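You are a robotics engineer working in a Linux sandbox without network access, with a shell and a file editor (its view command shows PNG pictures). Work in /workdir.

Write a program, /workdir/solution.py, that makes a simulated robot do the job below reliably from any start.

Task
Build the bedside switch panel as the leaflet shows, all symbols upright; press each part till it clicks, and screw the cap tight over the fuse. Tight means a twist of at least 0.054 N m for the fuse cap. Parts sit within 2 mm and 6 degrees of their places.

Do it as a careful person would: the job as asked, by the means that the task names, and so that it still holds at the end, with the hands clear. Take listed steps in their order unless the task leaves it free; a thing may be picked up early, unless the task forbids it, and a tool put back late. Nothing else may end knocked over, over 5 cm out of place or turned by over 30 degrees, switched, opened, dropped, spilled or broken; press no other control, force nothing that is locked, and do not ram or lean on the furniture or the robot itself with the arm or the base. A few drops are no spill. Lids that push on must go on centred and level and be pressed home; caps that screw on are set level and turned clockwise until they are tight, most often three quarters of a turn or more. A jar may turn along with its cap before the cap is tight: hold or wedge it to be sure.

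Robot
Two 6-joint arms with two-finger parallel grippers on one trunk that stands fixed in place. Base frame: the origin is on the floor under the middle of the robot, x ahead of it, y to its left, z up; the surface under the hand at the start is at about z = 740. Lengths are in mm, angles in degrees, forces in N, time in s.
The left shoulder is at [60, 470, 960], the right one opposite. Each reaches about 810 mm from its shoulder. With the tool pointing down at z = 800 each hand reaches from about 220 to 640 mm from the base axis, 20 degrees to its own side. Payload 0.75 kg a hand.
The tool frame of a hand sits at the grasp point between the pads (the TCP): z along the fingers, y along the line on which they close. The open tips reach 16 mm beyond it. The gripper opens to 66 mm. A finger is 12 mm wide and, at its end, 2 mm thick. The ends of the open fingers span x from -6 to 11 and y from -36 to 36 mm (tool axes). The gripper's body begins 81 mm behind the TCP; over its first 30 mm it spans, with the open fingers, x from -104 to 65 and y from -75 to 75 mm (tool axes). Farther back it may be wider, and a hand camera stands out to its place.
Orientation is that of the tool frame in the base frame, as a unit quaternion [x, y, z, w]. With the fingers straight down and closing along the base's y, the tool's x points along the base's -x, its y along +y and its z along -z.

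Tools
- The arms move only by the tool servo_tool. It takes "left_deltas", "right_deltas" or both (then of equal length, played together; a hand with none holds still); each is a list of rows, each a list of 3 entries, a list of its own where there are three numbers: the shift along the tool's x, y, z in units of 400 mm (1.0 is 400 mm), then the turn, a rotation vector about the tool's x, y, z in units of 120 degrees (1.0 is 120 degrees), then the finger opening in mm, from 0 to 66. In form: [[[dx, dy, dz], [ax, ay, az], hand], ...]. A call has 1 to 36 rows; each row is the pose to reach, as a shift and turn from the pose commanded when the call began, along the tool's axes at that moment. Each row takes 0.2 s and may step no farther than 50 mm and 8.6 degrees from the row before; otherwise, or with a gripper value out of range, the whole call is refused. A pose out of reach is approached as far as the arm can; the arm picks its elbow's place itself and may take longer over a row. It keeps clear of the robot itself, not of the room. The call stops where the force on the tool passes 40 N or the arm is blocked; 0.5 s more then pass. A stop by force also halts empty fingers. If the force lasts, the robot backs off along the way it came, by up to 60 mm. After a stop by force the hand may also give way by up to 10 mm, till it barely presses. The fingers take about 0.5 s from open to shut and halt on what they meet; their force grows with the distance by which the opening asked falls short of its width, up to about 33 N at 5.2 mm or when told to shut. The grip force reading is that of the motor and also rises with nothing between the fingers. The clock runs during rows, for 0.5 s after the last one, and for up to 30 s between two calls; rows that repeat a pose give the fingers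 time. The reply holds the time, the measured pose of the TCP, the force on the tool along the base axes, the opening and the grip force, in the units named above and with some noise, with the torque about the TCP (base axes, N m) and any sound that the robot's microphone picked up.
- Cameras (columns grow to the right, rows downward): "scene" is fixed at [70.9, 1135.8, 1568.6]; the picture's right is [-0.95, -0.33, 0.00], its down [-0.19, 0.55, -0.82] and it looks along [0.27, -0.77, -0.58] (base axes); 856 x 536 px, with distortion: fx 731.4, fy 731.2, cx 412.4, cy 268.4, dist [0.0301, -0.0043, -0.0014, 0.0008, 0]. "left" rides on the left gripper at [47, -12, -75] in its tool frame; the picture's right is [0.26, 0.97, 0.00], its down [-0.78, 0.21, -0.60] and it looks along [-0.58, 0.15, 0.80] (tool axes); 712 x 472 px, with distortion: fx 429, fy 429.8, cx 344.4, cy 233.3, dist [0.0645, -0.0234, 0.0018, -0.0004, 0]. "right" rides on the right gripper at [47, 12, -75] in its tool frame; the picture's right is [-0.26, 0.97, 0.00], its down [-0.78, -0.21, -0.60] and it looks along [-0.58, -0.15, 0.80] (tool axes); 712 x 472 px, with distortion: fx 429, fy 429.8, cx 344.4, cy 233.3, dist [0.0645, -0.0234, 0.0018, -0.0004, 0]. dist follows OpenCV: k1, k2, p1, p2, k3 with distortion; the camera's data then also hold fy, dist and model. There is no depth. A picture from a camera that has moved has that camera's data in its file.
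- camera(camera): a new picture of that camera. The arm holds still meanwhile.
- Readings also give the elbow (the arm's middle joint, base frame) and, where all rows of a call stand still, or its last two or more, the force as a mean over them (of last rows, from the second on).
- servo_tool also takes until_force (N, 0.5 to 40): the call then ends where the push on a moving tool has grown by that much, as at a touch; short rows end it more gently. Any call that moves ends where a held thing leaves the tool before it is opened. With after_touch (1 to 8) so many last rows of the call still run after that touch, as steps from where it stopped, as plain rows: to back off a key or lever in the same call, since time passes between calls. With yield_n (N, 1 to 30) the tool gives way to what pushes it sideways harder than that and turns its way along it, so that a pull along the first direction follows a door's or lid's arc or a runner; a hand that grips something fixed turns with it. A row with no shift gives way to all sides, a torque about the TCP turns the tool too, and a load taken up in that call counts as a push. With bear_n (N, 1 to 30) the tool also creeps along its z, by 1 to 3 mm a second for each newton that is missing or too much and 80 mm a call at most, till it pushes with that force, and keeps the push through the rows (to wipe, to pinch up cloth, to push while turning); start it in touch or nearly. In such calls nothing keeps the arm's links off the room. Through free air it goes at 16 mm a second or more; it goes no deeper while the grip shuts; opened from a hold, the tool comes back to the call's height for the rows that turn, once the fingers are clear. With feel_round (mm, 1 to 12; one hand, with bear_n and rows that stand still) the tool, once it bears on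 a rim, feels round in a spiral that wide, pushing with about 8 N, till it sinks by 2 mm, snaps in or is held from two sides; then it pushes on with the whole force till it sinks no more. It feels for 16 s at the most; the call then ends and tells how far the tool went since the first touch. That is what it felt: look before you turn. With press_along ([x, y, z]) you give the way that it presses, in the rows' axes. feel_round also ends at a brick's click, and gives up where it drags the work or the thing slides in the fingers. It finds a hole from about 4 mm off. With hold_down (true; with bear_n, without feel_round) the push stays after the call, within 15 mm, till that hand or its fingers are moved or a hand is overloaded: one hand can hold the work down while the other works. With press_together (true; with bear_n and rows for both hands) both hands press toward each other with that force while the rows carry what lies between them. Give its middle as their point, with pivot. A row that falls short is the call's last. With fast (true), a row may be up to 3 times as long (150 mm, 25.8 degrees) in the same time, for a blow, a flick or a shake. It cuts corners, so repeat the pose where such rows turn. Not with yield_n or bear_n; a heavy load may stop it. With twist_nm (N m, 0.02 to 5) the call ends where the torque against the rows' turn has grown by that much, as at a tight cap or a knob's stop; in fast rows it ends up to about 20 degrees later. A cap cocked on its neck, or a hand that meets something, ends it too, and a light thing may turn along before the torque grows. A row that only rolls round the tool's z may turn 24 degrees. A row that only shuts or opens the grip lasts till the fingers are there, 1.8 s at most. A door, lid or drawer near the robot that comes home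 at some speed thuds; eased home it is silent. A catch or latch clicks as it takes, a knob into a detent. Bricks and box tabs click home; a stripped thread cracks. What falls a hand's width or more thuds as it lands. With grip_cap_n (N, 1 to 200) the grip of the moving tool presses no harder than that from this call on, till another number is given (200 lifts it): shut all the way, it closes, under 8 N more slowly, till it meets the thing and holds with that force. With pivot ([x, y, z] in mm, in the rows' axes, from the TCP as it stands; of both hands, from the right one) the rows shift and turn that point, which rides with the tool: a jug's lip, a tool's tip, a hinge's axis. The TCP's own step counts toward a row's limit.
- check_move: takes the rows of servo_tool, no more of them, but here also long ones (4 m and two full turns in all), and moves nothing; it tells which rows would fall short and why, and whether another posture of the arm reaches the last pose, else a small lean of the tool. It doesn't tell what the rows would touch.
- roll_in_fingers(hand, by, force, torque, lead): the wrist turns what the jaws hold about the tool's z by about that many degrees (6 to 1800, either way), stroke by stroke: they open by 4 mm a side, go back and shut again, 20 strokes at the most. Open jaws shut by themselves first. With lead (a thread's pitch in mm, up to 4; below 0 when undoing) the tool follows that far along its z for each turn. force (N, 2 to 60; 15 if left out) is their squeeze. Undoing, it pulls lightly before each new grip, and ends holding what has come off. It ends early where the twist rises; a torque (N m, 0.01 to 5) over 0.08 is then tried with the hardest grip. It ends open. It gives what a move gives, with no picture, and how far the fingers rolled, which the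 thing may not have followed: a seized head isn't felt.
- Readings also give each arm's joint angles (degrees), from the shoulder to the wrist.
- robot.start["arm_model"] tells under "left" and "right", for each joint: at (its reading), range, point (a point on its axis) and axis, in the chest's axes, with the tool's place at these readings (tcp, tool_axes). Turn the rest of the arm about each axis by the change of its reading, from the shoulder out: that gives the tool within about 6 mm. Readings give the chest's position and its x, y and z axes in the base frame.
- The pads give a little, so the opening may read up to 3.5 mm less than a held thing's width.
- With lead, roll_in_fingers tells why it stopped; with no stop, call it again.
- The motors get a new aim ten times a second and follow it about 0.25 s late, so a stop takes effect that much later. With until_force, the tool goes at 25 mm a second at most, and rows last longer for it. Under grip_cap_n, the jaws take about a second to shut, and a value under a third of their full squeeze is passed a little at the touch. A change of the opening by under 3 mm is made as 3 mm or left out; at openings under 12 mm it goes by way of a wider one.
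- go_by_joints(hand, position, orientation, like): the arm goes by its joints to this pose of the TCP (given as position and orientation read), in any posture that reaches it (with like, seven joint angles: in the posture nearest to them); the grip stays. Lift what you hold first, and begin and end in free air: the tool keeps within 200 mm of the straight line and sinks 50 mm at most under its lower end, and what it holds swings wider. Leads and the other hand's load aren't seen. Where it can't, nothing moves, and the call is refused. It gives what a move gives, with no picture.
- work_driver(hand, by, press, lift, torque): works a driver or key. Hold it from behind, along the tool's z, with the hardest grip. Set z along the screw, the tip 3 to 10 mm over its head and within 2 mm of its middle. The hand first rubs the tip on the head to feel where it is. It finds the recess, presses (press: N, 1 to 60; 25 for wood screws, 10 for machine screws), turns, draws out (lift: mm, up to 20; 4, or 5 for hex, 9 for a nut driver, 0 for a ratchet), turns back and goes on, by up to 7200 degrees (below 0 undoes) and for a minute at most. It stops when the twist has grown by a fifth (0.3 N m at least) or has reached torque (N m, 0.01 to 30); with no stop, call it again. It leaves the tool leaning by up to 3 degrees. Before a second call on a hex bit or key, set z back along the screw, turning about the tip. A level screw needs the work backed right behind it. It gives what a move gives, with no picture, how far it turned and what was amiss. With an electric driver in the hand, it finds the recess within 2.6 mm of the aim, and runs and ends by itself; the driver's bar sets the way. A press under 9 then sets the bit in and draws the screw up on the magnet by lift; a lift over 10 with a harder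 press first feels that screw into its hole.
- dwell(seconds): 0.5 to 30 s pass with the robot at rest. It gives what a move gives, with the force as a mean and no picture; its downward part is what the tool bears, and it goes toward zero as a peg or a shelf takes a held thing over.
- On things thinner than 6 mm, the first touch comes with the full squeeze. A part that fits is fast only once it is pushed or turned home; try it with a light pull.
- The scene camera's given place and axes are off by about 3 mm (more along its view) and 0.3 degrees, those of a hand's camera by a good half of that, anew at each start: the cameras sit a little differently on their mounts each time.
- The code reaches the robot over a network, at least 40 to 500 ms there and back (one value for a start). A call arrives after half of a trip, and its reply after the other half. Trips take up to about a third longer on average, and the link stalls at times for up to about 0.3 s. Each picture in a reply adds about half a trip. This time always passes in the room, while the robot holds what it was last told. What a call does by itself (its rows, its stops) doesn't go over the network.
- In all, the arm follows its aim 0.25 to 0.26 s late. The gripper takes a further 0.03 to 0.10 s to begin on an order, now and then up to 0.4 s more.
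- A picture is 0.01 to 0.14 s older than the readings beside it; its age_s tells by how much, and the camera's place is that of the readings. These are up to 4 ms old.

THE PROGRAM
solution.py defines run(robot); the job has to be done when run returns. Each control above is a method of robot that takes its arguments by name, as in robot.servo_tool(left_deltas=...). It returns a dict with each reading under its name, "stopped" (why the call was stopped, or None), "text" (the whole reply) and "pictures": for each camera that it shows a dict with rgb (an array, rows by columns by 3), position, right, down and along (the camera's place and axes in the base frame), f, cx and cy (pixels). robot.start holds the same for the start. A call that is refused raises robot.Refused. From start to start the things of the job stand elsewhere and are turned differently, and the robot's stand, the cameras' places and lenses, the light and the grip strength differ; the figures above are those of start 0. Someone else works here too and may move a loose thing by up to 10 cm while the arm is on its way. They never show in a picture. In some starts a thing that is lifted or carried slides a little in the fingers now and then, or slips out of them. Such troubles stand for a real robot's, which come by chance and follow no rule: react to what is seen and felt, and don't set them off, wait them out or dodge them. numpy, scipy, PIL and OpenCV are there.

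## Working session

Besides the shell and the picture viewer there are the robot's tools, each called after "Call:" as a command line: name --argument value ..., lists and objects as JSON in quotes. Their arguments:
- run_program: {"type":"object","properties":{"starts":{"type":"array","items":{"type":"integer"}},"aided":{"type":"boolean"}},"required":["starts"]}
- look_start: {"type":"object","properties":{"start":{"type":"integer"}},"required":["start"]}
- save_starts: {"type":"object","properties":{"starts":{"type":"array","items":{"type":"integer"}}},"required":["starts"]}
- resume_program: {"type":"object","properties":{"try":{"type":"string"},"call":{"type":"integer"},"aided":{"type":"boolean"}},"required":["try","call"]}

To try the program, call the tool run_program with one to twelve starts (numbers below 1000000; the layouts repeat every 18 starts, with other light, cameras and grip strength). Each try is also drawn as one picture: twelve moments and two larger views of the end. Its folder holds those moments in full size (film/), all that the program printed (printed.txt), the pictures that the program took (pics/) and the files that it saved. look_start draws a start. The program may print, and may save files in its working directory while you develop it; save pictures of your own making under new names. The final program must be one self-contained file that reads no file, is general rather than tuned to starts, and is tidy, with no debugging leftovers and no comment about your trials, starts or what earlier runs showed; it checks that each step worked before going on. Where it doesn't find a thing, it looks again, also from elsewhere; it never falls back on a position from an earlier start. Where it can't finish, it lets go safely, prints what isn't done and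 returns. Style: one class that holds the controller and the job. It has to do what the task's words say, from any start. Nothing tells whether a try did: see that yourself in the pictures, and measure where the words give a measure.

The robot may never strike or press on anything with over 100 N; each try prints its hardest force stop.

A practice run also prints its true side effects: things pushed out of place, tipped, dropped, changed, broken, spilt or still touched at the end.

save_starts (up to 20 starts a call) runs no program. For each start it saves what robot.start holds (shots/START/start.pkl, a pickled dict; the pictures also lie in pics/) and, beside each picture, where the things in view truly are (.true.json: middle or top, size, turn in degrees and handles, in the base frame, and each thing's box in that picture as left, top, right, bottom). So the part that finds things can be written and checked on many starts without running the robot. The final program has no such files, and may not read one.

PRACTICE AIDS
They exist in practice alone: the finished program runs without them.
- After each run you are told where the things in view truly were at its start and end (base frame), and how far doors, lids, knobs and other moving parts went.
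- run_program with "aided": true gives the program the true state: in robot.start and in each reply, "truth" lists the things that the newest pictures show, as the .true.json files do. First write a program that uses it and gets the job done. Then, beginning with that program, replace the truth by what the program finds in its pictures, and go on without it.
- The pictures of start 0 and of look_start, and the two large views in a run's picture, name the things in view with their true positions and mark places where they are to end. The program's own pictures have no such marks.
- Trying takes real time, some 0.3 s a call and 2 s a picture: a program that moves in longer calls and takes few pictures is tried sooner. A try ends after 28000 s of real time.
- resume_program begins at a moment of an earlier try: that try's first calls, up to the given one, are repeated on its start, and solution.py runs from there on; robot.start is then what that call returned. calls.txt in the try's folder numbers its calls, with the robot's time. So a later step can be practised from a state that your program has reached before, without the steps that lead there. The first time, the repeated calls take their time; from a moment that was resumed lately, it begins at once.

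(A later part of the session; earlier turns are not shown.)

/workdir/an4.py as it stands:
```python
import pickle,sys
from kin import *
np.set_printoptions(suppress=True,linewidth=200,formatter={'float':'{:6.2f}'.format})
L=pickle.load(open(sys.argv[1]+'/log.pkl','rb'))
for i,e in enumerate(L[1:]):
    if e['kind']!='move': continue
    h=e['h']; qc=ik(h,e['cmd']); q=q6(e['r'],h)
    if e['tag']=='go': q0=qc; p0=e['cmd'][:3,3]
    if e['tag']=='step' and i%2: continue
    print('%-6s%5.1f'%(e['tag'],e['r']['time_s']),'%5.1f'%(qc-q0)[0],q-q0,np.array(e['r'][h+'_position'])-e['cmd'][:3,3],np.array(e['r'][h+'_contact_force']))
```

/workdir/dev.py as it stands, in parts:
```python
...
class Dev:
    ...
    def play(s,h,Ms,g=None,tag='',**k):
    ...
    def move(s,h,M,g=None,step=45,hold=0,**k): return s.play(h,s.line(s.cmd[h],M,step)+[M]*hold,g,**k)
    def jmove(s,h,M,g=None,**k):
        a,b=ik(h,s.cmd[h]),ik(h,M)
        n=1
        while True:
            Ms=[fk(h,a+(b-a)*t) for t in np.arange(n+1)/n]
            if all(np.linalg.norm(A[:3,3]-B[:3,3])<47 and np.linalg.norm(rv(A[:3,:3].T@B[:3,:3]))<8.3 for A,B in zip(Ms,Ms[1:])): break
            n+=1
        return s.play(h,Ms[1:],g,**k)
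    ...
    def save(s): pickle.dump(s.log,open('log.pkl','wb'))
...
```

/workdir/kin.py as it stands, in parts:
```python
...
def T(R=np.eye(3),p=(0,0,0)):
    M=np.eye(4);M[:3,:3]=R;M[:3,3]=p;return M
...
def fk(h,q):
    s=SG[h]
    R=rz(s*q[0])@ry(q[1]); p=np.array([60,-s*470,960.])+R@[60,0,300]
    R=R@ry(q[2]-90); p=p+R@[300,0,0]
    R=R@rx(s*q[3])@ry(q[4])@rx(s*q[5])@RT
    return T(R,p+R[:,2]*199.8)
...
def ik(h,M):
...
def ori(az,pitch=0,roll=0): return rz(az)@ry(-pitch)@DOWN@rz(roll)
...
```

```bash
cd /workdir && cat vis0.py fit0.py truth.py mont.py && ls runs
```

```text
import numpy as np,cv2,pickle
from kin import *
def proj(p,C,X):
    Xc=(X-C[:3,3])@C[:3,:3]; z=np.maximum(Xc[...,2],1e-3); x,y=Xc[...,0]/z,Xc[...,1]/z
    k1,k2,p1,p2,k3=p['dist']; r=np.minimum(x*x+y*y,1.6); f=1+r*(k1+r*k2)
    return np.stack([p['f']*(x*f+2*p1*x*y+p2*(r+2*x*x))+p['cx'],p['fy']*(y*f+p1*(r+2*y*y)+2*p2*x*y)+p['cy']],-1)
def ray(p,uv):
    K=np.array([[p['f'],0,p['cx']],[0,p['fy'],p['cy']],[0,0,1]])
    xy=cv2.undistortPoints(np.array(uv,float).reshape(-1,1,2),K,np.array(p['dist']))[:,0]
    return np.c_[xy,np.ones(len(xy))]
def ortho(p,C,im,M,xr,yr,s,z=0):
    xs=np.arange(xr[0]*s,xr[1]*s+1)/s; ys=np.arange(yr[1]*s,yr[0]*s-1,-1)/s
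    X=np.stack([*np.meshgrid(xs,ys),np.full((len(ys),len(xs)),z)],-1)@M[:3,:3].T+M[:3,3]
    uv=proj(p,C,X).astype(np.float32)
    return cv2.remap(im,uv[...,0],uv[...,1],cv2.INTER_CUBIC)
def load(run):
    L=pickle.load(open(f'runs/{run}/log.pkl','rb')); out=[]
    for e in L:
        if e['kind']=='cam': e['im']=cv2.imread(f'runs/{run}/'+e['file']); out.append(e)
    return out
def grid(o,xr,yr,s,d=10):
    o=o.copy()
    for x in range(int(np.ceil(xr[0]/d))*d,int(xr[1])+1,d):
        u=int(round((x-xr[0])*s)); o[:,u]=o[:,u]*0.6+np.array([0,0,100]); cv2.putText(o,str(x),(u+1,10),0,0.35,(0,255,255))
    for y in range(int(np.ceil(yr[0]/d))*d,int(yr[1])+1,d):
        v=int(round((yr[1]-y)*s)); o[v]=o[v]*0.6+np.array([0,0,100]); cv2.putText(o,str(y),(1,v-1),0,0.35,(0,255,255))
    return o
from vis0 import *
from scipy.spatial import ConvexHull
Z=np.array([0,0,1.])
def rrect(w,h,r=0,cx=0,cy=0):
    if r==0: return np.array([[-1,-1],[1,-1],[1,1],[-1,1]])*[w/2,h/2]+[cx,cy]
    o=[]
    for k,(sx,sy) in enumerate([(-1,-1),(1,-1),(1,1),(-1,1)]):
        for a in np.radians(180+90*k+np.array([0,45,90])): o.append([cx+sx*(w/2-r)+r*np.cos(a),cy+sy*(h/2-r)+r*np.sin(a)])
    return np.array(o)
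class Shape:
    def __init__(s): s.seg=[]; s.blocks=[]
    def edge(s,a,b,n1,n2,conc=False,tag=''): s.seg.append((np.array(a,float),np.array(b,float),np.array(n1,float),np.array(n2,float),conc,tag))
    def ring(s,o,z,up,hole=False,conc=False,tag='',minlen=6):
        for a,b in zip(o,np.roll(o,-1,0)):
            t=b-a; L=np.linalg.norm(t); n=np.array([t[1],-t[0],0])/L*(-1 if hole else 1)
            if L>minlen: s.edge([*a,z],[*b,z],Z*up,n,conc,tag)
    def block(s,lo,hi): s.blocks.append((lo,hi))
    def done(s,counts=None,step=6):
        s.counts=counts or [max(1,int(np.linalg.norm(b-a)/step)) for a,b,*_ in s.seg]
        P,Tn,N1,N2,Cc,Id=[],[],[],[],[],[]
        for k,((a,b,n1,n2,c,tag),n) in enumerate(zip(s.seg,s.counts)):
            for t in (np.arange(n)+.5)/n: P.append(a+(b-a)*t);Tn.append((b-a)/np.linalg.norm(b-a));N1.append(n1);N2.append(n2);Cc.append(c);Id.append(k)
        s.P,s.Tn,s.N1,s.N2,s.Cc,s.Id=map(np.array,(P,Tn,N1,N2,Cc,Id)); s.B=np.array(s.blocks,float); return s
    def visible(s,eye):
        v=eye-s.P; v/=np.linalg.norm(v,axis=1)[:,None]; a,b=(v*s.N1).sum(1),(v*s.N2).sum(1)
        m=np.where(s.Cc,(a>.05)&(b>.05),(a>.05)|(b>.05))
        lo=(s.B[None,:,0]+.15-s.P[:,None])/v[:,None]; hi=(s.B[None,:,1]-.15-s.P[:,None])/v[:,None]
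        t0=np.minimum(lo,hi).max(2); t1=np.maximum(lo,hi).min(2)
        return m&~((t1>np.maximum(t0,.3))).any(1)
FING=np.array([[-7,0,20],[10,0,20],[-7,4,20],[10,4,20],[-20,0,-55],[26,0,-42],[-20,22,-55],[26,22,-40]],float)
def fmask(p,h,g):
    from dev import CAM
    m=np.ones((472,712),np.uint8)
    for sg in (-1,1):
        for V in (FING,np.array([[x,y,z] for x,z in((10,-45),(28,-42),(35,-52),(33,-62),(15,-62)) for y in (0,26)],float)):
            X=(V+[0,g/2-1.5,0])*[1,sg,1]
            Xc=(X-CAM[h][:3,3])@CAM[h][:3,:3]; uv=Xc[:,:2]/Xc[:,2:]*p['f']+[p['cx'],p['cy']]
            cv2.fillConvexPoly(m,cv2.convexHull(uv.astype(np.int32)),0)
    return cv2.erode(m,np.ones((9,9),np.uint8))
def prep(e):
    im=e['im'].astype(np.float32); e['f']=cv2.GaussianBlur(im,(0,0),.6)
    e['mask']=fmask(e['pic'],e['h'],e['r'][e['h']+'_gripper_width']) if e['h']!='scene' else np.ones(im.shape[:2],np.uint8)
    b=cv2.GaussianBlur(np.sqrt(im+10),(0,0),2); e['gx'],e['gy']=cv2.Sobel(b,-1,1,0)/8,cv2.Sobel(b,-1,0,1)/8
def points(e,C,sh,M):
    v=sh.visible((inv(M)@C)[:3,3]); X=sh.P@M[:3,:3].T+M[:3,3]; uv=proj(e['pic'],C,X)
    t=proj(e['pic'],C,X+sh.Tn@M[:3,:3].T*.2)-uv; t/=np.linalg.norm(t,axis=1)[:,None]+1e-9
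    H,W=e['mask'].shape
    v&=(uv[:,0]>6)&(uv[:,0]<W-7)&(uv[:,1]>6)&(uv[:,1]<H-7)&(((X-C[:3,3])@C[:3,2])>20)
    i=np.where(v)[0]; i=i[e['mask'][uv[i,1].astype(int),uv[i,0].astype(int)]>0]
    return i,X[i],uv[i],t[i]
def coarse(e,C,objs,R=56,rolls=(-6,-4,-2,0,2,4,6)):
    G=np.array([np.linalg.norm(e['gx']*np.cos(a)+e['gy']*np.sin(a),axis=2) for a in np.arange(12)*np.pi/12]); G=G/(G+.1); G-=G.mean(0)*.8; G*=e['mask']
    G=np.pad(G,((0,0),(R,R),(R,R))); best=(-1e9,)
    for ro in rolls:
        C1=C@T(rz(ro)); S=0
        for sh,M in objs:
            i,X,uv,t=points(e,C1,sh,M); k=np.round(np.arctan2(t[:,0],-t[:,1])/np.pi*12).astype(int)%12
            for (u,v),kk in zip(uv.astype(int),k): S=S+G[kk,v:v+2*R+1:2,u:u+2*R+1:2]
        j=np.unravel_index(S.argmax(),S.shape)
        if S.max()>best[0]: best=(S.max(),C1,j[1]*2-R,j[0]*2-R)
    _,C1,du,dv=best; f=e['pic']['f']*1.08
    return C1@T(ry(-np.degrees(du/f))@rx(np.degrees(dv/f)))
def measure(e,uv,t,sig):
    R=int(np.ceil(2.5*sig))+2; d=np.arange(-R,R+.1,.5); n=np.c_[-t[:,1],t[:,0]]
    pr=0
    for k in (-2,0,2):
        q=(uv[:,None]+d[None,:,None]*n[:,None]+k*t[:,None]).astype(np.float32); pr=pr+cv2.remap(e['f'],q[...,0],q[...,1],cv2.INTER_LINEAR)/3
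    g=np.linalg.norm(pr[:,2:]-pr[:,:-2],axis=2); d=d[1:-1]
    pk=(g[:,1:-1]>=g[:,2:])&(g[:,1:-1]>g[:,:-2]); s=np.where(pk,g[:,1:-1]/(g[:,1:-1]+8)*np.exp(-d[1:-1]**2/2/(1.3*sig)**2),0)
    j=s.argmax(1)+1; r=np.arange(len(j)); a,b,c=g[r,j-1],g[r,j],g[r,j+1]
    off=d[j]+.25*(a-c)/np.minimum(a-2*b+c,-1e-6)
    w=np.where(s.max(1)>0,b**2/(b**2+36),0)
    return n,np.clip(off,-R,R),w
def ex(x): return T(Rot.from_rotvec(x[3:]).as_matrix(),x[:3])
def refine(e,C,objs,sigs=(6,6,5,4,3,3,2,2,1.5,1,1)):
    for sig in sigs:
        D=[points(e,C,sh,M) for sh,M in objs]; X,uv,t=[np.vstack([d[k] for d in D]) for k in (1,2,3)]
        n,off,w=measure(e,uv,t,sig)
        J=np.array([((proj(e['pic'],C@ex(np.eye(6)[k]*1e-4),X)-uv)*n).sum(1)/1e-4 for k in range(6)]).T
        x=np.zeros(6)
        for it in range(4):
            ww=w/(1+((off-J@x)/(.6*sig))**2)
            x=np.linalg.solve(J.T@(J*ww[:,None])+np.diag([.01]*3+[100]*3)*sig,J.T@(ww*off))
        C=C@ex(x)
    return C,(w*(np.abs(off)<1)).mean(),len(w)
def draw(e,C,objs,s=1):
    im=cv2.resize(e['im'],None,fx=s,fy=s,interpolation=cv2.INTER_CUBIC)
    for sh,M in objs:
        i,X,uv,t=points(e,C,sh,M)
        for u,tt in zip((uv+.5)*s-.5,t): cv2.line(im,tuple(np.round((u-tt*2)*16).astype(int)),tuple(np.round((u+tt*2)*16).astype(int)),(255,0,255),1,cv2.LINE_AA,4)
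    return im
def frame(q):
    s=Shape(); top=q['ft']
    s.ring(rrect(198,148,5),top,1,tag='out'); s.ring(rrect(198,148,5),top-q['fth'],-1,tag='outb')
    for sg in (-1,1):
        for k in range(5):
            cx,w=((k-2.5)*q['pitch'],q['ww']) if k<4 else (2*q['pitch'],q['wide'])
            o=rrect(w,q['wl'],0,sg*cx,sg*q['row']); s.ring(o,top,1,True,tag='win'); s.ring(o,top-q['wth'],-1,True,tag='winb')
            s.block([sg*(cx+w/2) if sg>0 else -(cx+w/2)-2,sg*q['row']-25,top-q['wth']],[sg*(cx+w/2)+2 if sg>0 else -(cx+w/2),sg*q['row']+25,top])
        e=q['row']+q['wl']/2
        s.block([-97,e if sg>0 else -74,top-q['wth']],[97,74 if sg>0 else -e,top]); x=2.5*q['pitch']+q['ww']/2
        s.block([x if sg>0 else -99,-70,top-q['wth']],[99 if sg>0 else -x,70,top])
    e=q['row']-q['wl']/2; s.block([-97,-e,top-q['wth']],[97,e,top])
    return s
def base(q):
    s=Shape()
    s.ring(rrect(q['bw'],q['bh'],5),q['bt'],1,tag='rim'); s.ring(rrect(q['bw']-2*q['wall'],q['bh']-2*q['wall']),q['bt'],1,True,tag='rimi')
    s.ring(rrect(q['bw'],q['bh'],5),q['pt'],1,conc=True,tag='foot'); s.ring(rrect(q['pw'],q['ph'],4,0,q['py']),q['pt']-.6,1,tag='pl'); s.ring(rrect(q['pw'],q['ph'],4,0,q['py']),0,-1,tag='plb')
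    s.ring(rrect(q['bw']-2*q['wall'],q['bh']-2*q['wall']),q['fl'],1,True,True,tag='floor')
    w,h,t=q['bw']/2,q['bh']/2,q['wall']
    s.block([-w,-h+2,q['pt']],[-w+t,h-2,q['bt']]);s.block([w-t,-h+2,q['pt']],[w,h-2,q['bt']]);s.block([-w+2,-h,q['pt']],[w-2,-h+t,q['bt']]);s.block([-w+2,h-t,q['pt']],[w-2,h,q['bt']])
    s.block([-q['pw']/2,q['py']-q['ph']/2,0],[q['pw']/2,q['py']+q['ph']/2,q['pt']-.6]); s.block([-10,-h-13,20],[10,-h,42])
    return s
def cover(q):
    s=Shape(); top=q['ct']
    s.ring(rrect(206,156,7),top,1,tag='out'); s.ring(rrect(206,156,7),0,-1,tag='outb')
    for sg in (-1,1):
        o=rrect(q['cw'],q['cl'],0,0,sg*q['crow']); s.ring(o,top,1,True,tag='win'); s.ring(o,top-q['cth'],-1,True,tag='winb')
        e=q['crow']+q['cl']/2; s.block([-100,e if sg>0 else -78,top-q['cth']],[100,78 if sg>0 else -e,top]); x=q['cw']/2
        s.block([x if sg>0 else -103,-74,top-q['cth']],[103 if sg>0 else -x,74,top])
    e=q['crow']-q['cl']/2; s.block([-97,-e,top-q['cth']],[97,e,top])
    return s
Q=dict(ft=11,fth=6,wth=6,pitch=23,ww=20.5,wide=43.5,wl=41,row=34,bw=198,bh=148,bt=52,wall=4,pt=12,pw=216,ph=172,py=-3,fl=15,ct=10,cw=139,cl=46,crow=34,cth=5)
def bundle(es,fn,q,keys,sigs=(5,5,4,4,3,3,2,2,1.5,1.5,1,1,1),step=6):
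    "es: entries with C and M (object pose); camera poses free"
    q=dict(q)
    for sig in sigs:
        sh=fn(q).done(step=step); dP=[(fn({**q,k:q[k]+.01}).done(sh.counts).P-sh.P)/.01 for k in keys]
        rows=[]
        for e in es:
            C,M=e['C'],e['M']; i,X,uv,t=points(e,C,sh,M); n,off,w=measure(e,uv,t,sig)
            J=np.array([((proj(e['pic'],C@ex(np.eye(6)[k]*1e-4),X)-uv)*n).sum(1)/1e-4 for k in range(6)]).T
            K=np.array([((proj(e['pic'],C,X+d[i]@M[:3,:3].T*.01)-uv)*n).sum(1)/.01 for d in dP]).T
            rows.append([J,K,off,w,np.zeros(6),i])
        y=np.zeros(len(keys))
        for it in range(4):
            A=np.eye(len(keys))*.5;b=np.zeros(len(keys));S=[]
            for J,K,off,w,x,i in rows:
                ww=w/(1+((off-J@x-K@y)/(.7*sig))**2); Hi=np.linalg.inv(J.T@(J*ww[:,None])+np.diag([.01]*3+[100]*3)); JK=J.T@(K*ww[:,None]); Jr=J.T@(ww*off)
                A+=K.T@(K*ww[:,None])-JK.T@Hi@JK; b+=K.T@(ww*off)-JK.T@Hi@Jr; S.append((Hi,JK,Jr))
            y=np.linalg.solve(A,b)
            for r,(Hi,JK,Jr) in zip(rows,S): r[4]=Hi@(Jr-JK@y)
        for k,v in zip(keys,y): q[k]+=v
        for e,r in zip(es,rows): e['C']=e['C']@ex(r[4])
    print({k:round(float(q[k]),2) for k in keys},np.round([(r[3]*(abs(r[2])<1)).mean() for r in rows],2))
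    tags=np.array([s[5] for s in sh.seg])[sh.Id]; off=np.hstack([r[2] for r in rows]); tg=np.hstack([tags[r[5]] for r in rows]); w=np.hstack([r[3] for r in rows])
    print({str(t):(round(float(np.median(off[tg==t])),2),round(float(np.median(abs(off[tg==t]))),2),round(float(w[tg==t].mean()),2)) for t in set(tg)})
    return q
def bundle2(groups,fn,q,keys,sigs=(5,5,4,4,3,3,2,2,1.5,1.5,1,1,1),step=2.5,slack=(.25,.05)):
    "groups: list of [M,[entries]]; object poses free, cameras nearly fixed"
    q=dict(q); nk=len(keys)
    for g in groups:
        if len(g)==2: g.append([np.zeros(6) for e in g[1]])
    for sig in sigs:
        sh=fn(q).done(step=step); dP=[(fn({**q,k:q[k]+.01}).done(sh.counts).P-sh.P)/.01 for k in keys]
        rows=[]; N=nk+6*len(groups)
        for gi,(M,es,xs) in enumerate(groups):
          for e,x0 in zip(es,xs):
            C=e['C']@ex(x0); i,X,uv,t=points(e,C,sh,M)
            if len(i)<5: continue
            n,off,w=measure(e,uv,t,sig)
            J=np.array([((proj(e['pic'],C@ex(np.eye(6)[k]*1e-4),X)-uv)*n).sum(1)/1e-4 for k in range(6)]).T
            K=np.zeros((len(i),N))
            for k,d in enumerate(dP): K[:,k]=((proj(e['pic'],C,X+d[i]@M[:3,:3].T*.01)-uv)*n).sum(1)/.01
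            for k in range(6):
                M2=M@ex(np.eye(6)[k]*1e-4); K[:,nk+6*gi+k]=((proj(e['pic'],C,sh.P[i]@M2[:3,:3].T+M2[:3,3])-uv)*n).sum(1)/1e-4
            rows.append([J,K,off,w,np.zeros(6),i,x0])
        y=np.zeros(N); Pc=np.diag([1/slack[0]**2]*3+[1/np.radians(slack[1])**2]*3)*.5*sig**2
        for it in range(4):
            A=np.diag([1.]*nk+[.1,.1,.1,50,50,50]*len(groups))*sig;b=np.zeros(N);S=[]
            for J,K,off,w,x,i,x0 in rows:
                ww=w/(1+((off-J@x-K@y)/(.7*sig))**2); Hi=np.linalg.inv(J.T@(J*ww[:,None])+Pc); JK=J.T@(K*ww[:,None]); Jr=J.T@(ww*off)-Pc@x0
                A+=K.T@(K*ww[:,None])-JK.T@Hi@JK; b+=K.T@(ww*off)-JK.T@Hi@Jr; S.append((Hi,JK,Jr))
            y=np.linalg.solve(A,b)
            for r,(Hi,JK,Jr) in zip(rows,S): r[4]=Hi@(Jr-JK@y)
        for k,v in zip(keys,y): q[k]+=v
        for r in rows: r[6]+=r[4]
        for gi,g in enumerate(groups): g[0]=g[0]@ex(y[nk+6*gi:nk+6*gi+6])
    print({k:round(float(q[k]),2) for k in keys},np.round([(r[3]*(abs(r[2])<1)).mean() for r in rows],2))
    tags=np.array([s[5] for s in sh.seg])[sh.Id]; off=np.hstack([r[2] for r in rows]); tg=np.hstack([tags[r[5]] for r in rows]); w=np.hstack([r[3] for r in rows])
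    print({str(t):(round(float(np.median(abs(off[tg==t]))),2),round(float(w[tg==t].mean()),2)) for t in set(tg)})
    for g in groups: print(np.round(g[0][:3,3],1),np.round(Rot.from_matrix(g[0][:3,:3]).as_euler('ZYX',degrees=True),1))
    return q
def hull_edges(s,V,tag,skipz=None):
    V=np.array(V,float); H=ConvexHull(V)
    for i,f in enumerate(H.simplices):
        for k,j in enumerate(H.neighbors[i]):
            if j>i and H.equations[i,:3]@H.equations[j,:3]<.97:
                a,b=sorted(np.delete(f,k))
                if np.linalg.norm(V[a]-V[b])>2.9: yield (a,b,H.equations[i,:3],H.equations[j,:3])
def solid(s,V,tag,conc_bottom=False,conc_top=False):
    V=np.array(V,float); E=sorted(hull_edges(s,V,tag),key=lambda e:e[:2])
    for a,b,n1,n2 in E:
        c=False
        if conc_bottom and min(n1[2],n2[2])<-.999: n1,n2=(Z,n2) if n1[2]<-.999 else (n1,Z); c=True
        if conc_top and max(n1[2],n2[2])>.999: n1,n2=(-Z,n2) if n1[2]>.999 else (n1,-Z); c=True
        s.edge(V[a],V[b],n1,n2,c,tag+('c' if c else ''))
def lay(w,l,z): return [[*p,z] for p in rrect(w,l)]
def circ(s,cx,cy,r,z,tag,n=10,up=1,flat=False,conc=False):
    o=np.array([[cx+r*np.cos(a),cy+r*np.sin(a)] for a in np.arange(n)*2*np.pi/n])
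    o=(o-[cx,cy])/np.cos(np.pi/n)+[cx,cy]
    if flat:
        for a,b in zip(o,np.roll(o,-1,0)): s.edge([*a,z],[*b,z],Z,Z,False,tag)
    else: s.ring(o,z,up,conc=conc,tag=tag,minlen=0)
def module(q):
    s=Shape(); bw,bl,hw,hl=q['bw'],q['bl'],q['hw'],q['hl']
    solid(s,lay(bw-2*q['c'],bl-2*q['c'],0)+lay(bw,bl,q['ch'])+lay(bw,bl,q['bh']),'body',conc_top=True)
    solid(s,lay(hw,hl,q['bh'])+lay(hw,hl,q['ht']),'head')
    s.block([-bw/2,-bl/2,q['ch']],[bw/2,bl/2,q['bh']+1]); s.block([-hw/2,-hl/2,q['bh']],[hw/2,hl/2,q['ht']])
    if q['kind']=='switch':
        solid(s,lay(q['rw'],q['rl'],q['ht'])+[[*p,q['ht']+(q['r0'] if p[1]<0 else q['r1'])] for p in rrect(q['rw'],q['rl'])],'rock',True)
        s.block([-q['rw']/2,-q['rl']/2,q['ht']-1],[q['rw']/2,0,q['ht']+(q['r0']+q['r1'])/2]); s.block([-q['rw']/2,0,q['ht']-1],[q['rw']/2,q['rl']/2,q['ht']+q['r1']])
    if q['kind']=='holder':
        circ(s,0,q['ny'],q['nr'],q['ht']+q['nh'],'neck',12); circ(s,0,q['ny'],q['ni'],q['ht']+q['nh'],'bore',12,flat=True); r=q['nr']*.8; s.block([-r,q['ny']-r,q['ht']-1],[r,q['ny']+r,q['ht']+q['nh']])
    if q['kind']=='reg':
        for a,r in zip((190,140,90,40,-10),(.9,1.2,1.5,1.8,2.1)): circ(s,q['dr']*np.cos(np.radians(a)),q['dr']*np.sin(np.radians(a)),r,q['ht'],'dot',6,flat=True)
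        circ(s,0,0,q['sr'],q['ht']+q['sh'],'tip',8,flat=True)
    return s
import json,glob
def truth(i):
    out=[]
    for f in sorted(glob.glob(f'shots/{i}/pics/*.true.json')):
        for t in json.load(open(f))['things']:
            if not any(o['name']==t['name'] and o['centre']==t['centre'] for o in out): out.append(t)
    return out
if __name__=='__main__':
    names={}
    for i in range(18):
        for t in truth(i): names.setdefault(t['name'],[]).append((i,t))
    for n,l in names.items():
        print(n,set(tuple(t['size']) for i,t in l), set(k for i,t in l for k in t))
        print('   '+' | '.join('%d:%d,%d,%d y%d t%d'%(i,*t['centre'],t['yaw'],t['tilt']) for i,t in l))
import cv2,numpy as np,sys
def mont(ims,cols,w=None,labels=None):
    ims=[cv2.imread(i) if isinstance(i,str) else i for i in ims]
    if w: ims=[cv2.resize(i,(w,int(i.shape[0]*w/i.shape[1])),interpolation=cv2.INTER_AREA if w<i.shape[1] else cv2.INTER_CUBIC) for i in ims]
    H=max(i.shape[0] for i in ims);W=max(i.shape[1] for i in ims)
    rows=(len(ims)+cols-1)//cols
    o=np.zeros((rows*H,cols*W,3),np.uint8)
    for k,i in enumerate(ims):
        if i.ndim==2:i=cv2.cvtColor(i,cv2.COLOR_GRAY2BGR)
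        i=i.copy()
        if labels: cv2.putText(i,str(labels[k]),(4,16),0,0.5,(0,255,255),1,cv2.LINE_AA)
        o[k//cols*H:k//cols*H+i.shape[0],k%cols*W:k%cols*W+i.shape[1]]=i
    return o
if __name__=='__main__':
    out,cols,w=sys.argv[1],int(sys.argv[2]),int(sys.argv[3])
    cv2.imwrite(out,mont(sys.argv[4:],cols,w or None,[a.split('/')[-1][:-4] if a.count('runs') else a for a in sys.argv[4:]]))
002_start1
003_start1
004_start10
005_start10
006_start10
```

View /workdir/start0/pics/000_scene.png

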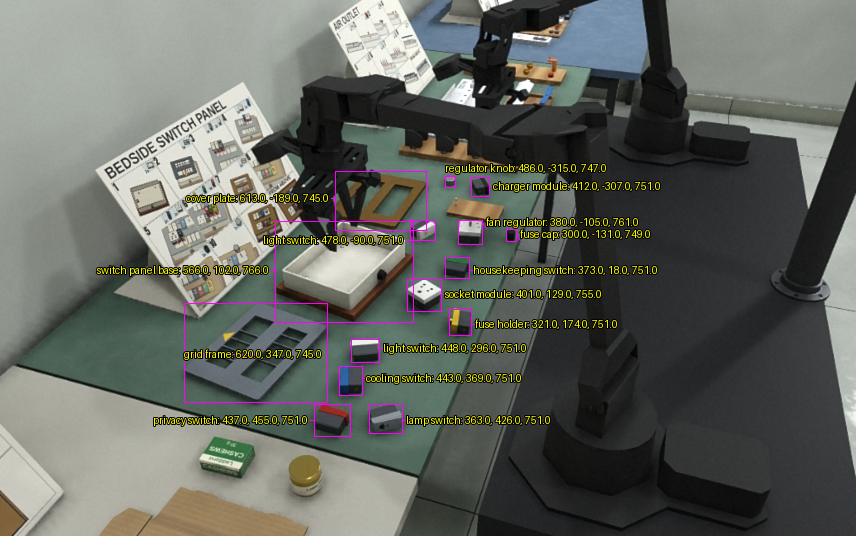

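```bash
cd /workdir && python3 truth.py | cut -c1-700; ls runs/005_start10 | head -100 | tr '\n' ' '; cat shots/0/pics/000_scene.true.json | head -c 1500
```

```text
switch panel base {(216.0, 172.0, 52.0)} {'size', 'foot_top_z', 'tilt', 'centre', 'box', 'yaw', 'name'}
   0:566,102,766 y-100 t0 | 1:579,184,766 y-92 t0 | 2:586,-38,766 y-93 t0 | 3:598,-30,766 y-92 t0 | 4:552,-8,766 y-83 t0 | 5:579,10,766 y-82 t0 | 6:547,-44,766 y-86 t0 | 7:600,-77,766 y-88 t0 | 8:586,119,766 y-14 t0 | 9:601,118,766 y-84 t0 | 10:526,156,766 y-92 t0 | 11:491,46,766 y-179 t0 | 12:572,-90,766 y-93 t0 | 13:589,83,766 y-92 t0 | 14:610,-205,766 y-97 t0 | 15:570,150,766 y-87 t0 | 16:517,56,766 y-84 t0 | 17:519,149,766 y-95 t0
fuse {(5.0, 5.0, 25.0)} {'size', 'foot_top_z', 'tilt', 'centre', 'yaw', 'name'}
   0:440,-208,756 y-90 t0 | 1:436,-114,756 y-91 t0 | 2:405,-319,756 y-83 t0 | 4:360,-325,756 y-91 t0 | 5:432,-276,756 y-94 t0 | 6:370,-336,756 y-104 t0 | 7:418,-411,756 y-72 t0 | 8:410,-194,756 y-95 t0 | 9:432,-238,756 y-92 t0 | 10:352,-134,756 y-86 t0 | 11:390,-258,756 y-90 t0 | 12:424,-394,756 y-97 t0 | 13:494,-227,756 y-95 t0 | 14:449,-564,756 y-115 t0 | 15:409,-204,756 y-93 t0 | 16:390,-258,756 y-90 t0 | 17:380,-177,756 y-99 t0
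grid frame {(198.0, 148.0, 11.0)} {'size', 'foot_top_z', 'tilt', 'centre', 'box', 'yaw', 'name'}
   0:620,347,745 y82 t0 | 1:552,446,745 y72 t0 | 2:580,207,745 y-110 t0 | 3:639,262,745 y-177 t0 | 4:516,228,745 y92 t0 | 5:581,264,745 y-91 t0 | 6:535,213,745 y-132 t0 | 7:566,184,745 y130 t0 | 8:572,361,745 y-166 t0 | 9:613,367,745 y84 t0 | 10:496,383,745 y-88 t0 | 11:593,298,745 y-88 t0 | 12:564,144,745 y-90 t0 | 13:599,414,745 y89 t0 | 14:583,40,745 y-83 t0 | 15:547,384,745 y-166 t0 | 16:527,326,745 y-98 t0 | 17:601,420,745 y-98 t0
light switch {(22.0, 45.0, 35.0)} {'size', 'foot_top_z', 'tilt', 'centre', 'box', 'yaw', 'name'}
   0:448,296,751 y116 t86 | 0:478,-90,751 y-23 t86 | 1:340,308,751 y-19 t86 | 1:341,145,751 y3 t86 | 2:317,277,751 y125 t86 | 2:349,-431,751 y-140 t86 | 3:346,385,751 y-80 t86 | 3:319,-226,751 y-57 t86 | 4:453,381,751 y-86 t86 | 4:375,-160,751 y180 t86 | 5:410,292,751 y20 t86 | 5:372,-187,751 y142 t86 | 6:383,-14,751 y136 t86 | 6:382,-421,751 y-79 t86 | 7:317,103,751 y95 t86 | 7:348,-322,751 y-111 t86 | 8:393,232,751 y-26 t86 | 8:320,13,751 y-166 t86 | 9:436,296,751 y26 t86 | 9:347,8,751 y-107 t86 | 10:380,134,751 y153 t86 | 10:370,-22,757 y-76 t0 | 11:363,410,751 y-63 t86 | 11:292,-164,751 y110 t86 | 12:447,264,751 y-68 t86 | 12:438,-103,751 y-28 t86 | 13:514,246,751 y154 t86 | 13:387,-46,7
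lamp switch {(22.0, 45.0, 35.0)} {'size', 'foot_top_z', 'tilt', 'centre', 'box', 'yaw', 'name'}
   0:363,426,751 y-50 t86 | 1:365,75,751 y-13 t86 | 2:381,259,751 y1 t86 | 3:464,-30,751 y165 t86 | 4:397,65,751 y23 t86 | 5:409,14,751 y99 t86 | 6:322,127,751 y27 t86 | 7:390,104,751 y98 t86 | 8:387,73,751 y-5 t86 | 9:474,376,751 y86 t86 | 10:332,425,751 y168 t86 | 11:349,181,751 y20 t86 | 12:313,-61,751 y132 t86 | 13:374,349,751 y41 t86 | 14:390,-219,751 y6 t86 | 15:367,301,751 y-128 t86 | 16:351,323,751 y-163 t86 | 17:337,192,751 y163 t86
cooling switch {(22.0, 45.0, 35.0)} {'size', 'foot_top_z', 'tilt', 'centre', 'box', 'yaw', 'name'}
   0:443,369,751 y-157 t86 | 1:420,178,751 y-90 t86 | 2:421,80,757 y-112 t0 | 3:343,53,751 y83 t86 | 4:385,354,751 y74 t86 | 5:411,-115,751 y-90 t86 | 6:314,328,751 y-120 t86 | 7:332,31,751 y0 t86 | 8:346,141,751 y-16 t86 | 9:464,-100,751 y-17 t86 | 10:351,211,751 y138 t86 | 11:351,-87,751 y-23 t86 | 12:423,-251,751 y-9 t86 | 13:444,433,751 y-94 t86 | 14:525,193,751 y-68 t86 | 15:354,-98,751 y169 t86 | 16:306,122,751 y-121 t86 | 17:295,107,751 y-9 t86
fan regulator {(45.0, 45.0, 42.0)} {'size', 'foot_top_z', 'tilt', 'centre', 'box', 'yaw', 'name'}
   0:380,-105,761 y-169 t0 | 1:414,-5,761 y136 t0 | 2:351,19,761 y155 t0 | 3:395,-163,761 y38 t0 | 4:286,-204,761 y-154 t0 | 5:334,92,761 y-166 t0 | 6:536,-239,761 y13 t0 | 7:329,-209,761 y126 t0 | 8:371,-306,761 y62 t0 | 9:445,32,761 y-90 t0 | 10:359,42,761 y173 t0 | 11:401,-158,761 y7 t0 | 12:621,-272,761 y66 t0 | 13:325,254,761 y151 t0 | 14:357,-296,761 y-12 t0 | 15:413,17,761 y-123 t0 | 16:353,-110,761 y-167 t0 | 17:343,24,761 y-126 t0
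socket module {(45.0, 45.0, 31.0)} {'size', 'foot_top_z', 'tilt', 'centre', 'box', 'yaw', 'name'}
   0:401,129,755 y-27 t0 | 1:388,539,755 y-173 t0 | 2:416,147,755 y-96 t0 | 3:337,135,755 y-174 t0 | 4:355,229,755 y-84 t0 | 5:433,80,755 y20 t0 | 6:342,215,755 y-120 t0 | 7:323,-36,755 y-92 t0 | 8:410,385,755 y114 t0 | 9:320,404,755 y-20 t0 | 10:507,531,755 y-2 t0 | 11:342,341,755 y-6 t0 | 12:428,163,755 y39 t0 | 13:409,182,755 y-167 t0 | 14:439,194,756 y-153 t0 | 15:345,223,755 y-10 t0 | 16:342,-11,755 y57 t0 | 17:437,311,755 y94 t0
charger module {(22.0, 45.0, 31.0)} {'size', 'foot_top_z', 'tilt', 'centre', 'box', 'yaw', 'name'}
   0:412,-307,751 y31 t86 | 1:377,-260,751 y-30 t86 | 2:433,-1,751 y174 t86 | 3:404,-8,751 y10 t86 | 4:392,-15,751 y68 t86 | 5:339,-20,751 y-113 t86 | 6:417,-191,751 y-22 t86 | 7:437,-164,751 y83 t86 | 8:329,-92,751 y135 t86 | 9:457,116,751 y-97 t86 | 10:339,-216,751 y-159 t86 | 11:421,217,751 y120 t86 | 12:512,-279,751 y-52 t86 | 13:352,-296,751 y170 t86 | 14:433,-5,751 y67 t86 | 15:425,-99,751 y128 t86 | 16:452,-349,751 y180 t86 | 17:314,-271,751 y119 t86
privacy switch {(22.0, 45.0, 35.0)} {'size', 'foot_top_z', 'tilt', 'centre', 'box', 'yaw', 'name'}
   0:437,455,751 y90 t86 | 1:401,409,751 y75 t86 | 2:354,-59,751 y57 t86 | 3:419,321,751 y176 t86 | 4:295,68,751 y107 t86 | 5:405,171,751 y118 t86 | 6:370,62,751 y102 t86 | 7:407,-24,751 y106 t86 | 8:358,463,751 y-149 t86 | 9:401,428,751 y49 t86 | 10:290,509,751 y48 t86 | 11:346,259,751 y-37 t86 | 12:357,252,751 y141 t86 | 13:595,254,751 y59 t86 | 14:445,70,751 y-123 t86 | 15:331,385,751 y-149 t86 | 16:353,387,751 y-101 t86 | 17:331,268,751 y177 t86
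housekeeping switch {(22.0, 45.0, 35.0)} {'size', 'foot_top_z', 'tilt', 'centre', 'box', 'yaw', 'name'}
   0:373,18,751 y93 t86 | 1:446,112,751 y-65 t86 | 2:368,-144,751 y37 t86 | 3:437,66,751 y-8 t86 | 4:367,-85,751 y25 t86 | 5:405,-50,751 y163 t86 | 6:298,7,751 y117 t86 | 7:421,-98,751 y121 t86 | 8:415,140,751 y-158 t86 | 9:422,210,751 y-96 t86 | 10:286,72,751 y96 t86 | 11:418,304,751 y-148 t86 | 12:377,-99,751 y-46 t86 | 13:436,67,751 y140 t86 | 14:308,-422,751 y41 t86 | 15:360,120,751 y26 t86 | 16:284,-85,751 y27 t86 | 17:459,443,751 y56 t86
fuse holder {(22.0, 45.0, 36.0)} {'size', 'foot_top_z', 'tilt', 'centre', 'box', 'yaw', 'name'}
   0:321,174,751 y-169 t86 | 1:321,400,751 y-36 t86 | 2:338,158,751 y-76 t86 | 3:351,226,751 y-65 t86 | 4:292,346,751 y-155 t86 | 5:312,278,751 y17 t86 | 6:343,-90,751 y153 t86 | 7:389,181,751 y-41 t86 | 8:420,-29,751 y-9 t86 | 9:375,-77,751 y171 t86 | 10:278,-53,751 y166 t86 | 11:300,75,751 y119 t86 | 12:370,14,751 y-176 t86 | 13:353,426,751 y-56 t86 | 14:340,132,751 y-75 t86 | 15:328,-32,751 y94 t86 | 16:335,219,751 y74 t86 | 17:367,369,751 y18 t86
fuse cap {(18.0, 18.0, 19.0)} {'size', 'foot_top_z', 'tilt', 'centre', 'box', 'yaw', 'name'}
   0:300,-131,749 y-77 t0 | 1:354,238,749 y88 t0 | 2:584,-492,749 y145 t0 | 3:326,-128,749 y143 t0 | 4:325,-377,748 y178 t88 | 5:437,-345,749 y-166 t0 | 6:331,-206,749 y50 t0 | 7:558,-222,748 y-115 t88 | 8:331,-186,759 y-119 t0 | 9:528,-35,749 y-179 t0 | 10:369,-71,749 y9 t0 | 11:340,7,749 y150 t0 | 12:361,-191,749 y-32 t0 | 13:521,-128,749 y-159 t0 | 14:621,-379,759 y-176 t0 | 15:542,-80,748 y-162 t88 | 16:331,-327,749 y97 t0 | 17:454,-125,749 y-177 t0
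cover plate {(206.0, 156.0, 10.0)} {'size', 'foot_top_z', 'tilt', 'centre', 'box', 'yaw', 'name'}
   0:613,-189,745 y89 t0 | 1:559,-66,745 y-92 t0 | 2:569,-288,745 y-80 t0 | 3:570,-273,745 y82 t0 | 4:536,-247,745 y92 t0 | 5:563,-294,745 y-100 t0 | 6:544,-383,745 y7 t0 | 7:606,-339,745 y-117 t0 | 8:586,-185,745 y-75 t0 | 9:609,-174,745 y-76 t0 | 10:515,-134,745 y-82 t0 | 11:548,-187,745 y80 t0 | 12:617,-424,745 y164 t0 | 13:640,-182,745 y-106 t0 | 14:614,-454,745 y-95 t0 | 15:587,-120,745 y-72 t0 | 16:514,-198,745 y-90 t0 | 17:579,-92,745 y-95 t0
regulator knob {(24.0, 24.0, 15.0)} {'size', 'foot_top_z', 'tilt', 'centre', 'yaw', 'name'}
   0:486,-315,747 y172 t0 | 1:307,80,747 y173 t0 | 2:435,-167,747 y130 t0 | 3:605,-220,752 y-159 t33 | 4:384,-229,747 y-178 t0 | 5:577,-280,757 y-72 t0 | 6:492,-348,751 y-22 t83 | 7:542,-332,757 y-112 t0 | 8:578,-194,757 y94 t0 | 9:370,-169,747 y106 t0 | 10:608,-135,751 y82 t86 | 11:298,-378,747 y118 t0 | 12:328,-310,747 y-109 t0 | 13:428,-122,747 y52 t0 | 14:471,-342,747 y63 t0 | 15:554,-6,747 y146 t0 | 16:524,-310,751 y3 t83 | 17:334,-155,757 y106 t0
fuse block {(64.0, 112.0, 10.0)} {'size', 'foot_top_z', 'tilt', 'centre', 'yaw', 'name'}
   3:386,-339,745 y-75 t0
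calls.txt film film.png im000_left_light_switch.png im001_left_light_switch.png im002_left_light_switch.png im003_left_light_switch.png im004_left_light_switch.png im005_left_lamp_switch.png im006_left_lamp_switch.png im007_left_lamp_switch.png im008_left_lamp_switch.png im009_left_lamp_switch.png im010_left_cooling_switch.png im011_left_cooling_switch.png im012_left_cooling_switch.png im013_left_cooling_switch.png im014_left_cooling_switch.png im015_left_fan_regulator.png im016_left_fan_regulator.png im017_left_fan_regulator.png im018_left_fan_regulator.png im019_left_fan_regulator.png im020_left_socket_module.png im021_left_socket_module.png im022_left_socket_module.png im023_left_socket_module.png im024_left_socket_module.png im025_left_privacy_switch.png im026_left_privacy_switch.png im027_left_privacy_switch.png im028_left_privacy_switch.png im029_left_privacy_switch.png im030_left_housekeeping_switch.png im031_left_housekeeping_switch.png im032_left_housekeeping_switch.png im033_left_housekeeping_switch.png im034_left_housekeeping_switch.png im035_right_fuse.png im036_right_fuse.png im037_right_fuse.png im038_right_fuse.png im039_right_fuse.png im040_right_light_switch.png im041_right_light_switch.png im042_right_light_switch.png im043_right_light_switch.png im044_right_light_switch.png im045_right_charger_module.png im046_right_charger_module.png im047_right_charger_module.png im048_right_charger_module.png im049_right_charger_module.png im050_right_fuse_holder.png im051_right_fuse_holder.png im052_right_fuse_holder.png im053_right_fuse_holder.png im054_right_fuse_holder.png im055_right_fuse_cap.png im056_right_fuse_cap.png im057_right_fuse_cap.png im058_right_fuse_cap.png im059_right_fuse_cap.png im060_right_regulator_knob.png im061_right_regulator_knob.png im062_right_regulator_knob.png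 im063_left_g66.png im064_left_g55.png im065_left_g45.png im066_left_g35.png im067_left_g24.png im068_left_g12.png im069_left_g0.png im070_right_g66.png im071_right_g55.png im072_right_g45.png im073_right_g35.png im074_right_g24.png im075_right_g12.png im076_right_g0.png log.pkl pics printed.txt solution.py {"time_s": 0.0, "things": [{"name": "switch panel base", "centre": [566.0, 102.0, 766.0], "size": [216.0, 172.0, 52.0], "yaw": -100.0, "tilt": 0, "foot_top_z": [740.0, 792.0], "box": [275, 221, 413, 322]}, {"name": "fuse", "centre": [440.0, -208.0, 756.0], "size": [5.0, 5.0, 25.0], "yaw": -90.0, "tilt": 0, "foot_top_z": [744.0, 769.0]}, {"name": "grid frame", "centre": [620.0, 347.0, 745.0], "size": [198.0, 148.0, 11.0], "yaw": 82.0, "tilt": 0, "foot_top_z": [740.0, 751.0], "box": [184, 303, 327, 402]}, {"name": "light switch", "centre": [448.0, 296.0, 751.0], "size": [22.0, 45.0, 35.0], "yaw": 116.0, "tilt": 86, "foot_top_z": [739.0, 763.0], "box": [351, 339, 379, 362]}, {"name": "light switch", "centre": [478.0, -90.0, 751.0], "size": [22.0, 45.0, 35.0], "yaw": -23.0, "tilt": 86, "foot_top_z": [739.0, 763.0], "box": [410, 220, 435, 240]}, {"name": "lamp switch", "centre": [363.0, 426.0, 751.0], "size": [22.0, 45.0, 35.0], "yaw": -50.0, "tilt": 86, "foot_top_z": [739.0, 763.0], "box": [369, 404, 402, 433]}, {"name": "cooling switch", "centre": [443.0, 369.0, 751.0], "size": [22.0, 45.0, 35.0], "yaw": -157.0, "tilt": 86, "foot_top_z": [739.0, 763.0], "box": [339, 366, 362, 395]}, {"name": "fan regulator", "centre": [380.0, -105.0, 761.0], "size": [45.0, 45.0, 42.0], "yaw": -169.0, "tilt": 0, "foot_top_z": [740.0, 782.0], "box": [458, 220, 482, 244]}, {"name": "socket module", "centre": [401.0, 129.0, 755.0], "size": [45.0, 45.0, 31.0], "yaw": -27.0, "tilt": 0, "foot_top_z":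 [
```

```bash
cd /workdir && cat > solution.py <<'E'
import sys; sys.path.insert(0,'/workdir')
from dev import *
np.set_printoptions(suppress=True,linewidth=200)
def run(robot):
    d=Dev(robot); h='left'
    try:
      d.jmove('right',T(ori(0),[330,-400,1000]))
      for P in ([430,200,860],[400,20,860]):
        M=T(ori(0,0,0),P); d.jmove(h,M,tag='go'); q=ik(h,M)
        for k in range(4): d.move(h,M,tag='hold')
        for a in [.2]*12+[-.2]*24+[.2]*12:
            q=q+a*np.array([1,1,-1,1,1,1]); d.play(h,[fk(h,q)],tag='step')
        for rep in range(3):
            d.move(h,T(p=np.array([[20,20,30],[-20,-20,30],[0,0,-30]])[rep])@M,tag='away')
            d.move(h,M,tag='back')
            Ms=[]
            for k,a in enumerate([2,-1.6,1.3,-1,.7,-.4,0]): Ms+= [fk(h,q+a*np.array([.5,1,-1,1,.6,1]))]*2
            d.play(h,Ms,tag='dither')
    finally: d.save()
E
sed -i 's/^    if e\[.tag.\]==.step. and i%2: continue/    if e["tag"]=="step" and i%2: continue/' an4.py
```

```text
(no output)
```

Call:
run_program --starts '[10]' --aided true

```text
start 10: the program ran to its end; ended at 134 s after 125 calls; force stops 0; side effects: none; picture: runs/007_start10/film.png
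truly, at the start (base frame, mm): switch panel base middle [526.0, 156.0, 766.0], turned -92.0 degrees; fuse middle [352.0, -134.0, 756.0], turned -86.0 degrees; grid frame middle [496.0, 383.0, 745.0], turned -88.0 degrees; light switch middle [380.0, 134.0, 751.0], turned 153.0 degrees; light switch middle [370.0, -22.0, 757.0], turned -76.0 degrees; lamp switch middle [332.0, 425.0, 751.0], turned 168.0 degrees; cooling switch middle [351.0, 211.0, 751.0], turned 138.0 degrees; fan regulator middle [359.0, 42.0, 761.0], turned 173.0 degrees; socket module middle [507.0, 531.0, 755.0], turned -2.0 degrees; charger module middle [339.0, -216.0, 751.0], turned -159.0 degrees; privacy switch middle [290.0, 509.0, 751.0], turned 48.0 degrees; housekeeping switch middle [286.0, 72.0, 751.0], turned 96.0 degrees; fuse holder middle [278.0, -53.0, 751.0], turned 166.0 degrees; fuse cap middle [369.0, -71.0, 749.0], turned 9.0 degrees; cover plate middle [515.0, -134.0, 745.0], turned -82.0 degrees; regulator knob middle [608.0, -135.0, 751.0], turned 82.0 degrees
truly, at the end (base frame, mm): switch panel base middle [526.0, 108.0, 766.0], turned -92.0 degrees; grid frame middle [496.0, 383.0, 745.0], turned -88.0 degrees; light switch middle [380.0, 134.0, 751.0], turned 153.0 degrees; light switch middle [370.0, -22.0, 757.0], turned -76.0 degrees; lamp switch middle [332.0, 425.0, 751.0], turned 168.0 degrees; cooling switch middle [351.0, 211.0, 751.0], turned 138.0 degrees; fan regulator middle [359.0, 42.0, 761.0], turned 173.0 degrees; socket module middle [507.0, 531.0, 755.0], turned -2.0 degrees; privacy switch middle [290.0, 509.0, 751.0], turned 48.0 degrees; housekeeping switch middle [286.0, 72.0, 751.0], turned 96.0 degrees; fuse cap middle [369.0, -71.0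, 749.0], turned 9.0 degrees; cover plate middle [515.0, -134.0, 745.0], turned -82.0 degrees; regulator knob middle [608.0, -135.0, 751.0], turned 82.0 degrees; vane middle [327.0, -388.0, 778.0], turned -90.0 degrees; fuse block middle [308.0, -137.0, 745.0], turned -86.0 degrees; vane middle [327.0, -432.0, 778.0], turned -90.0 degrees
```

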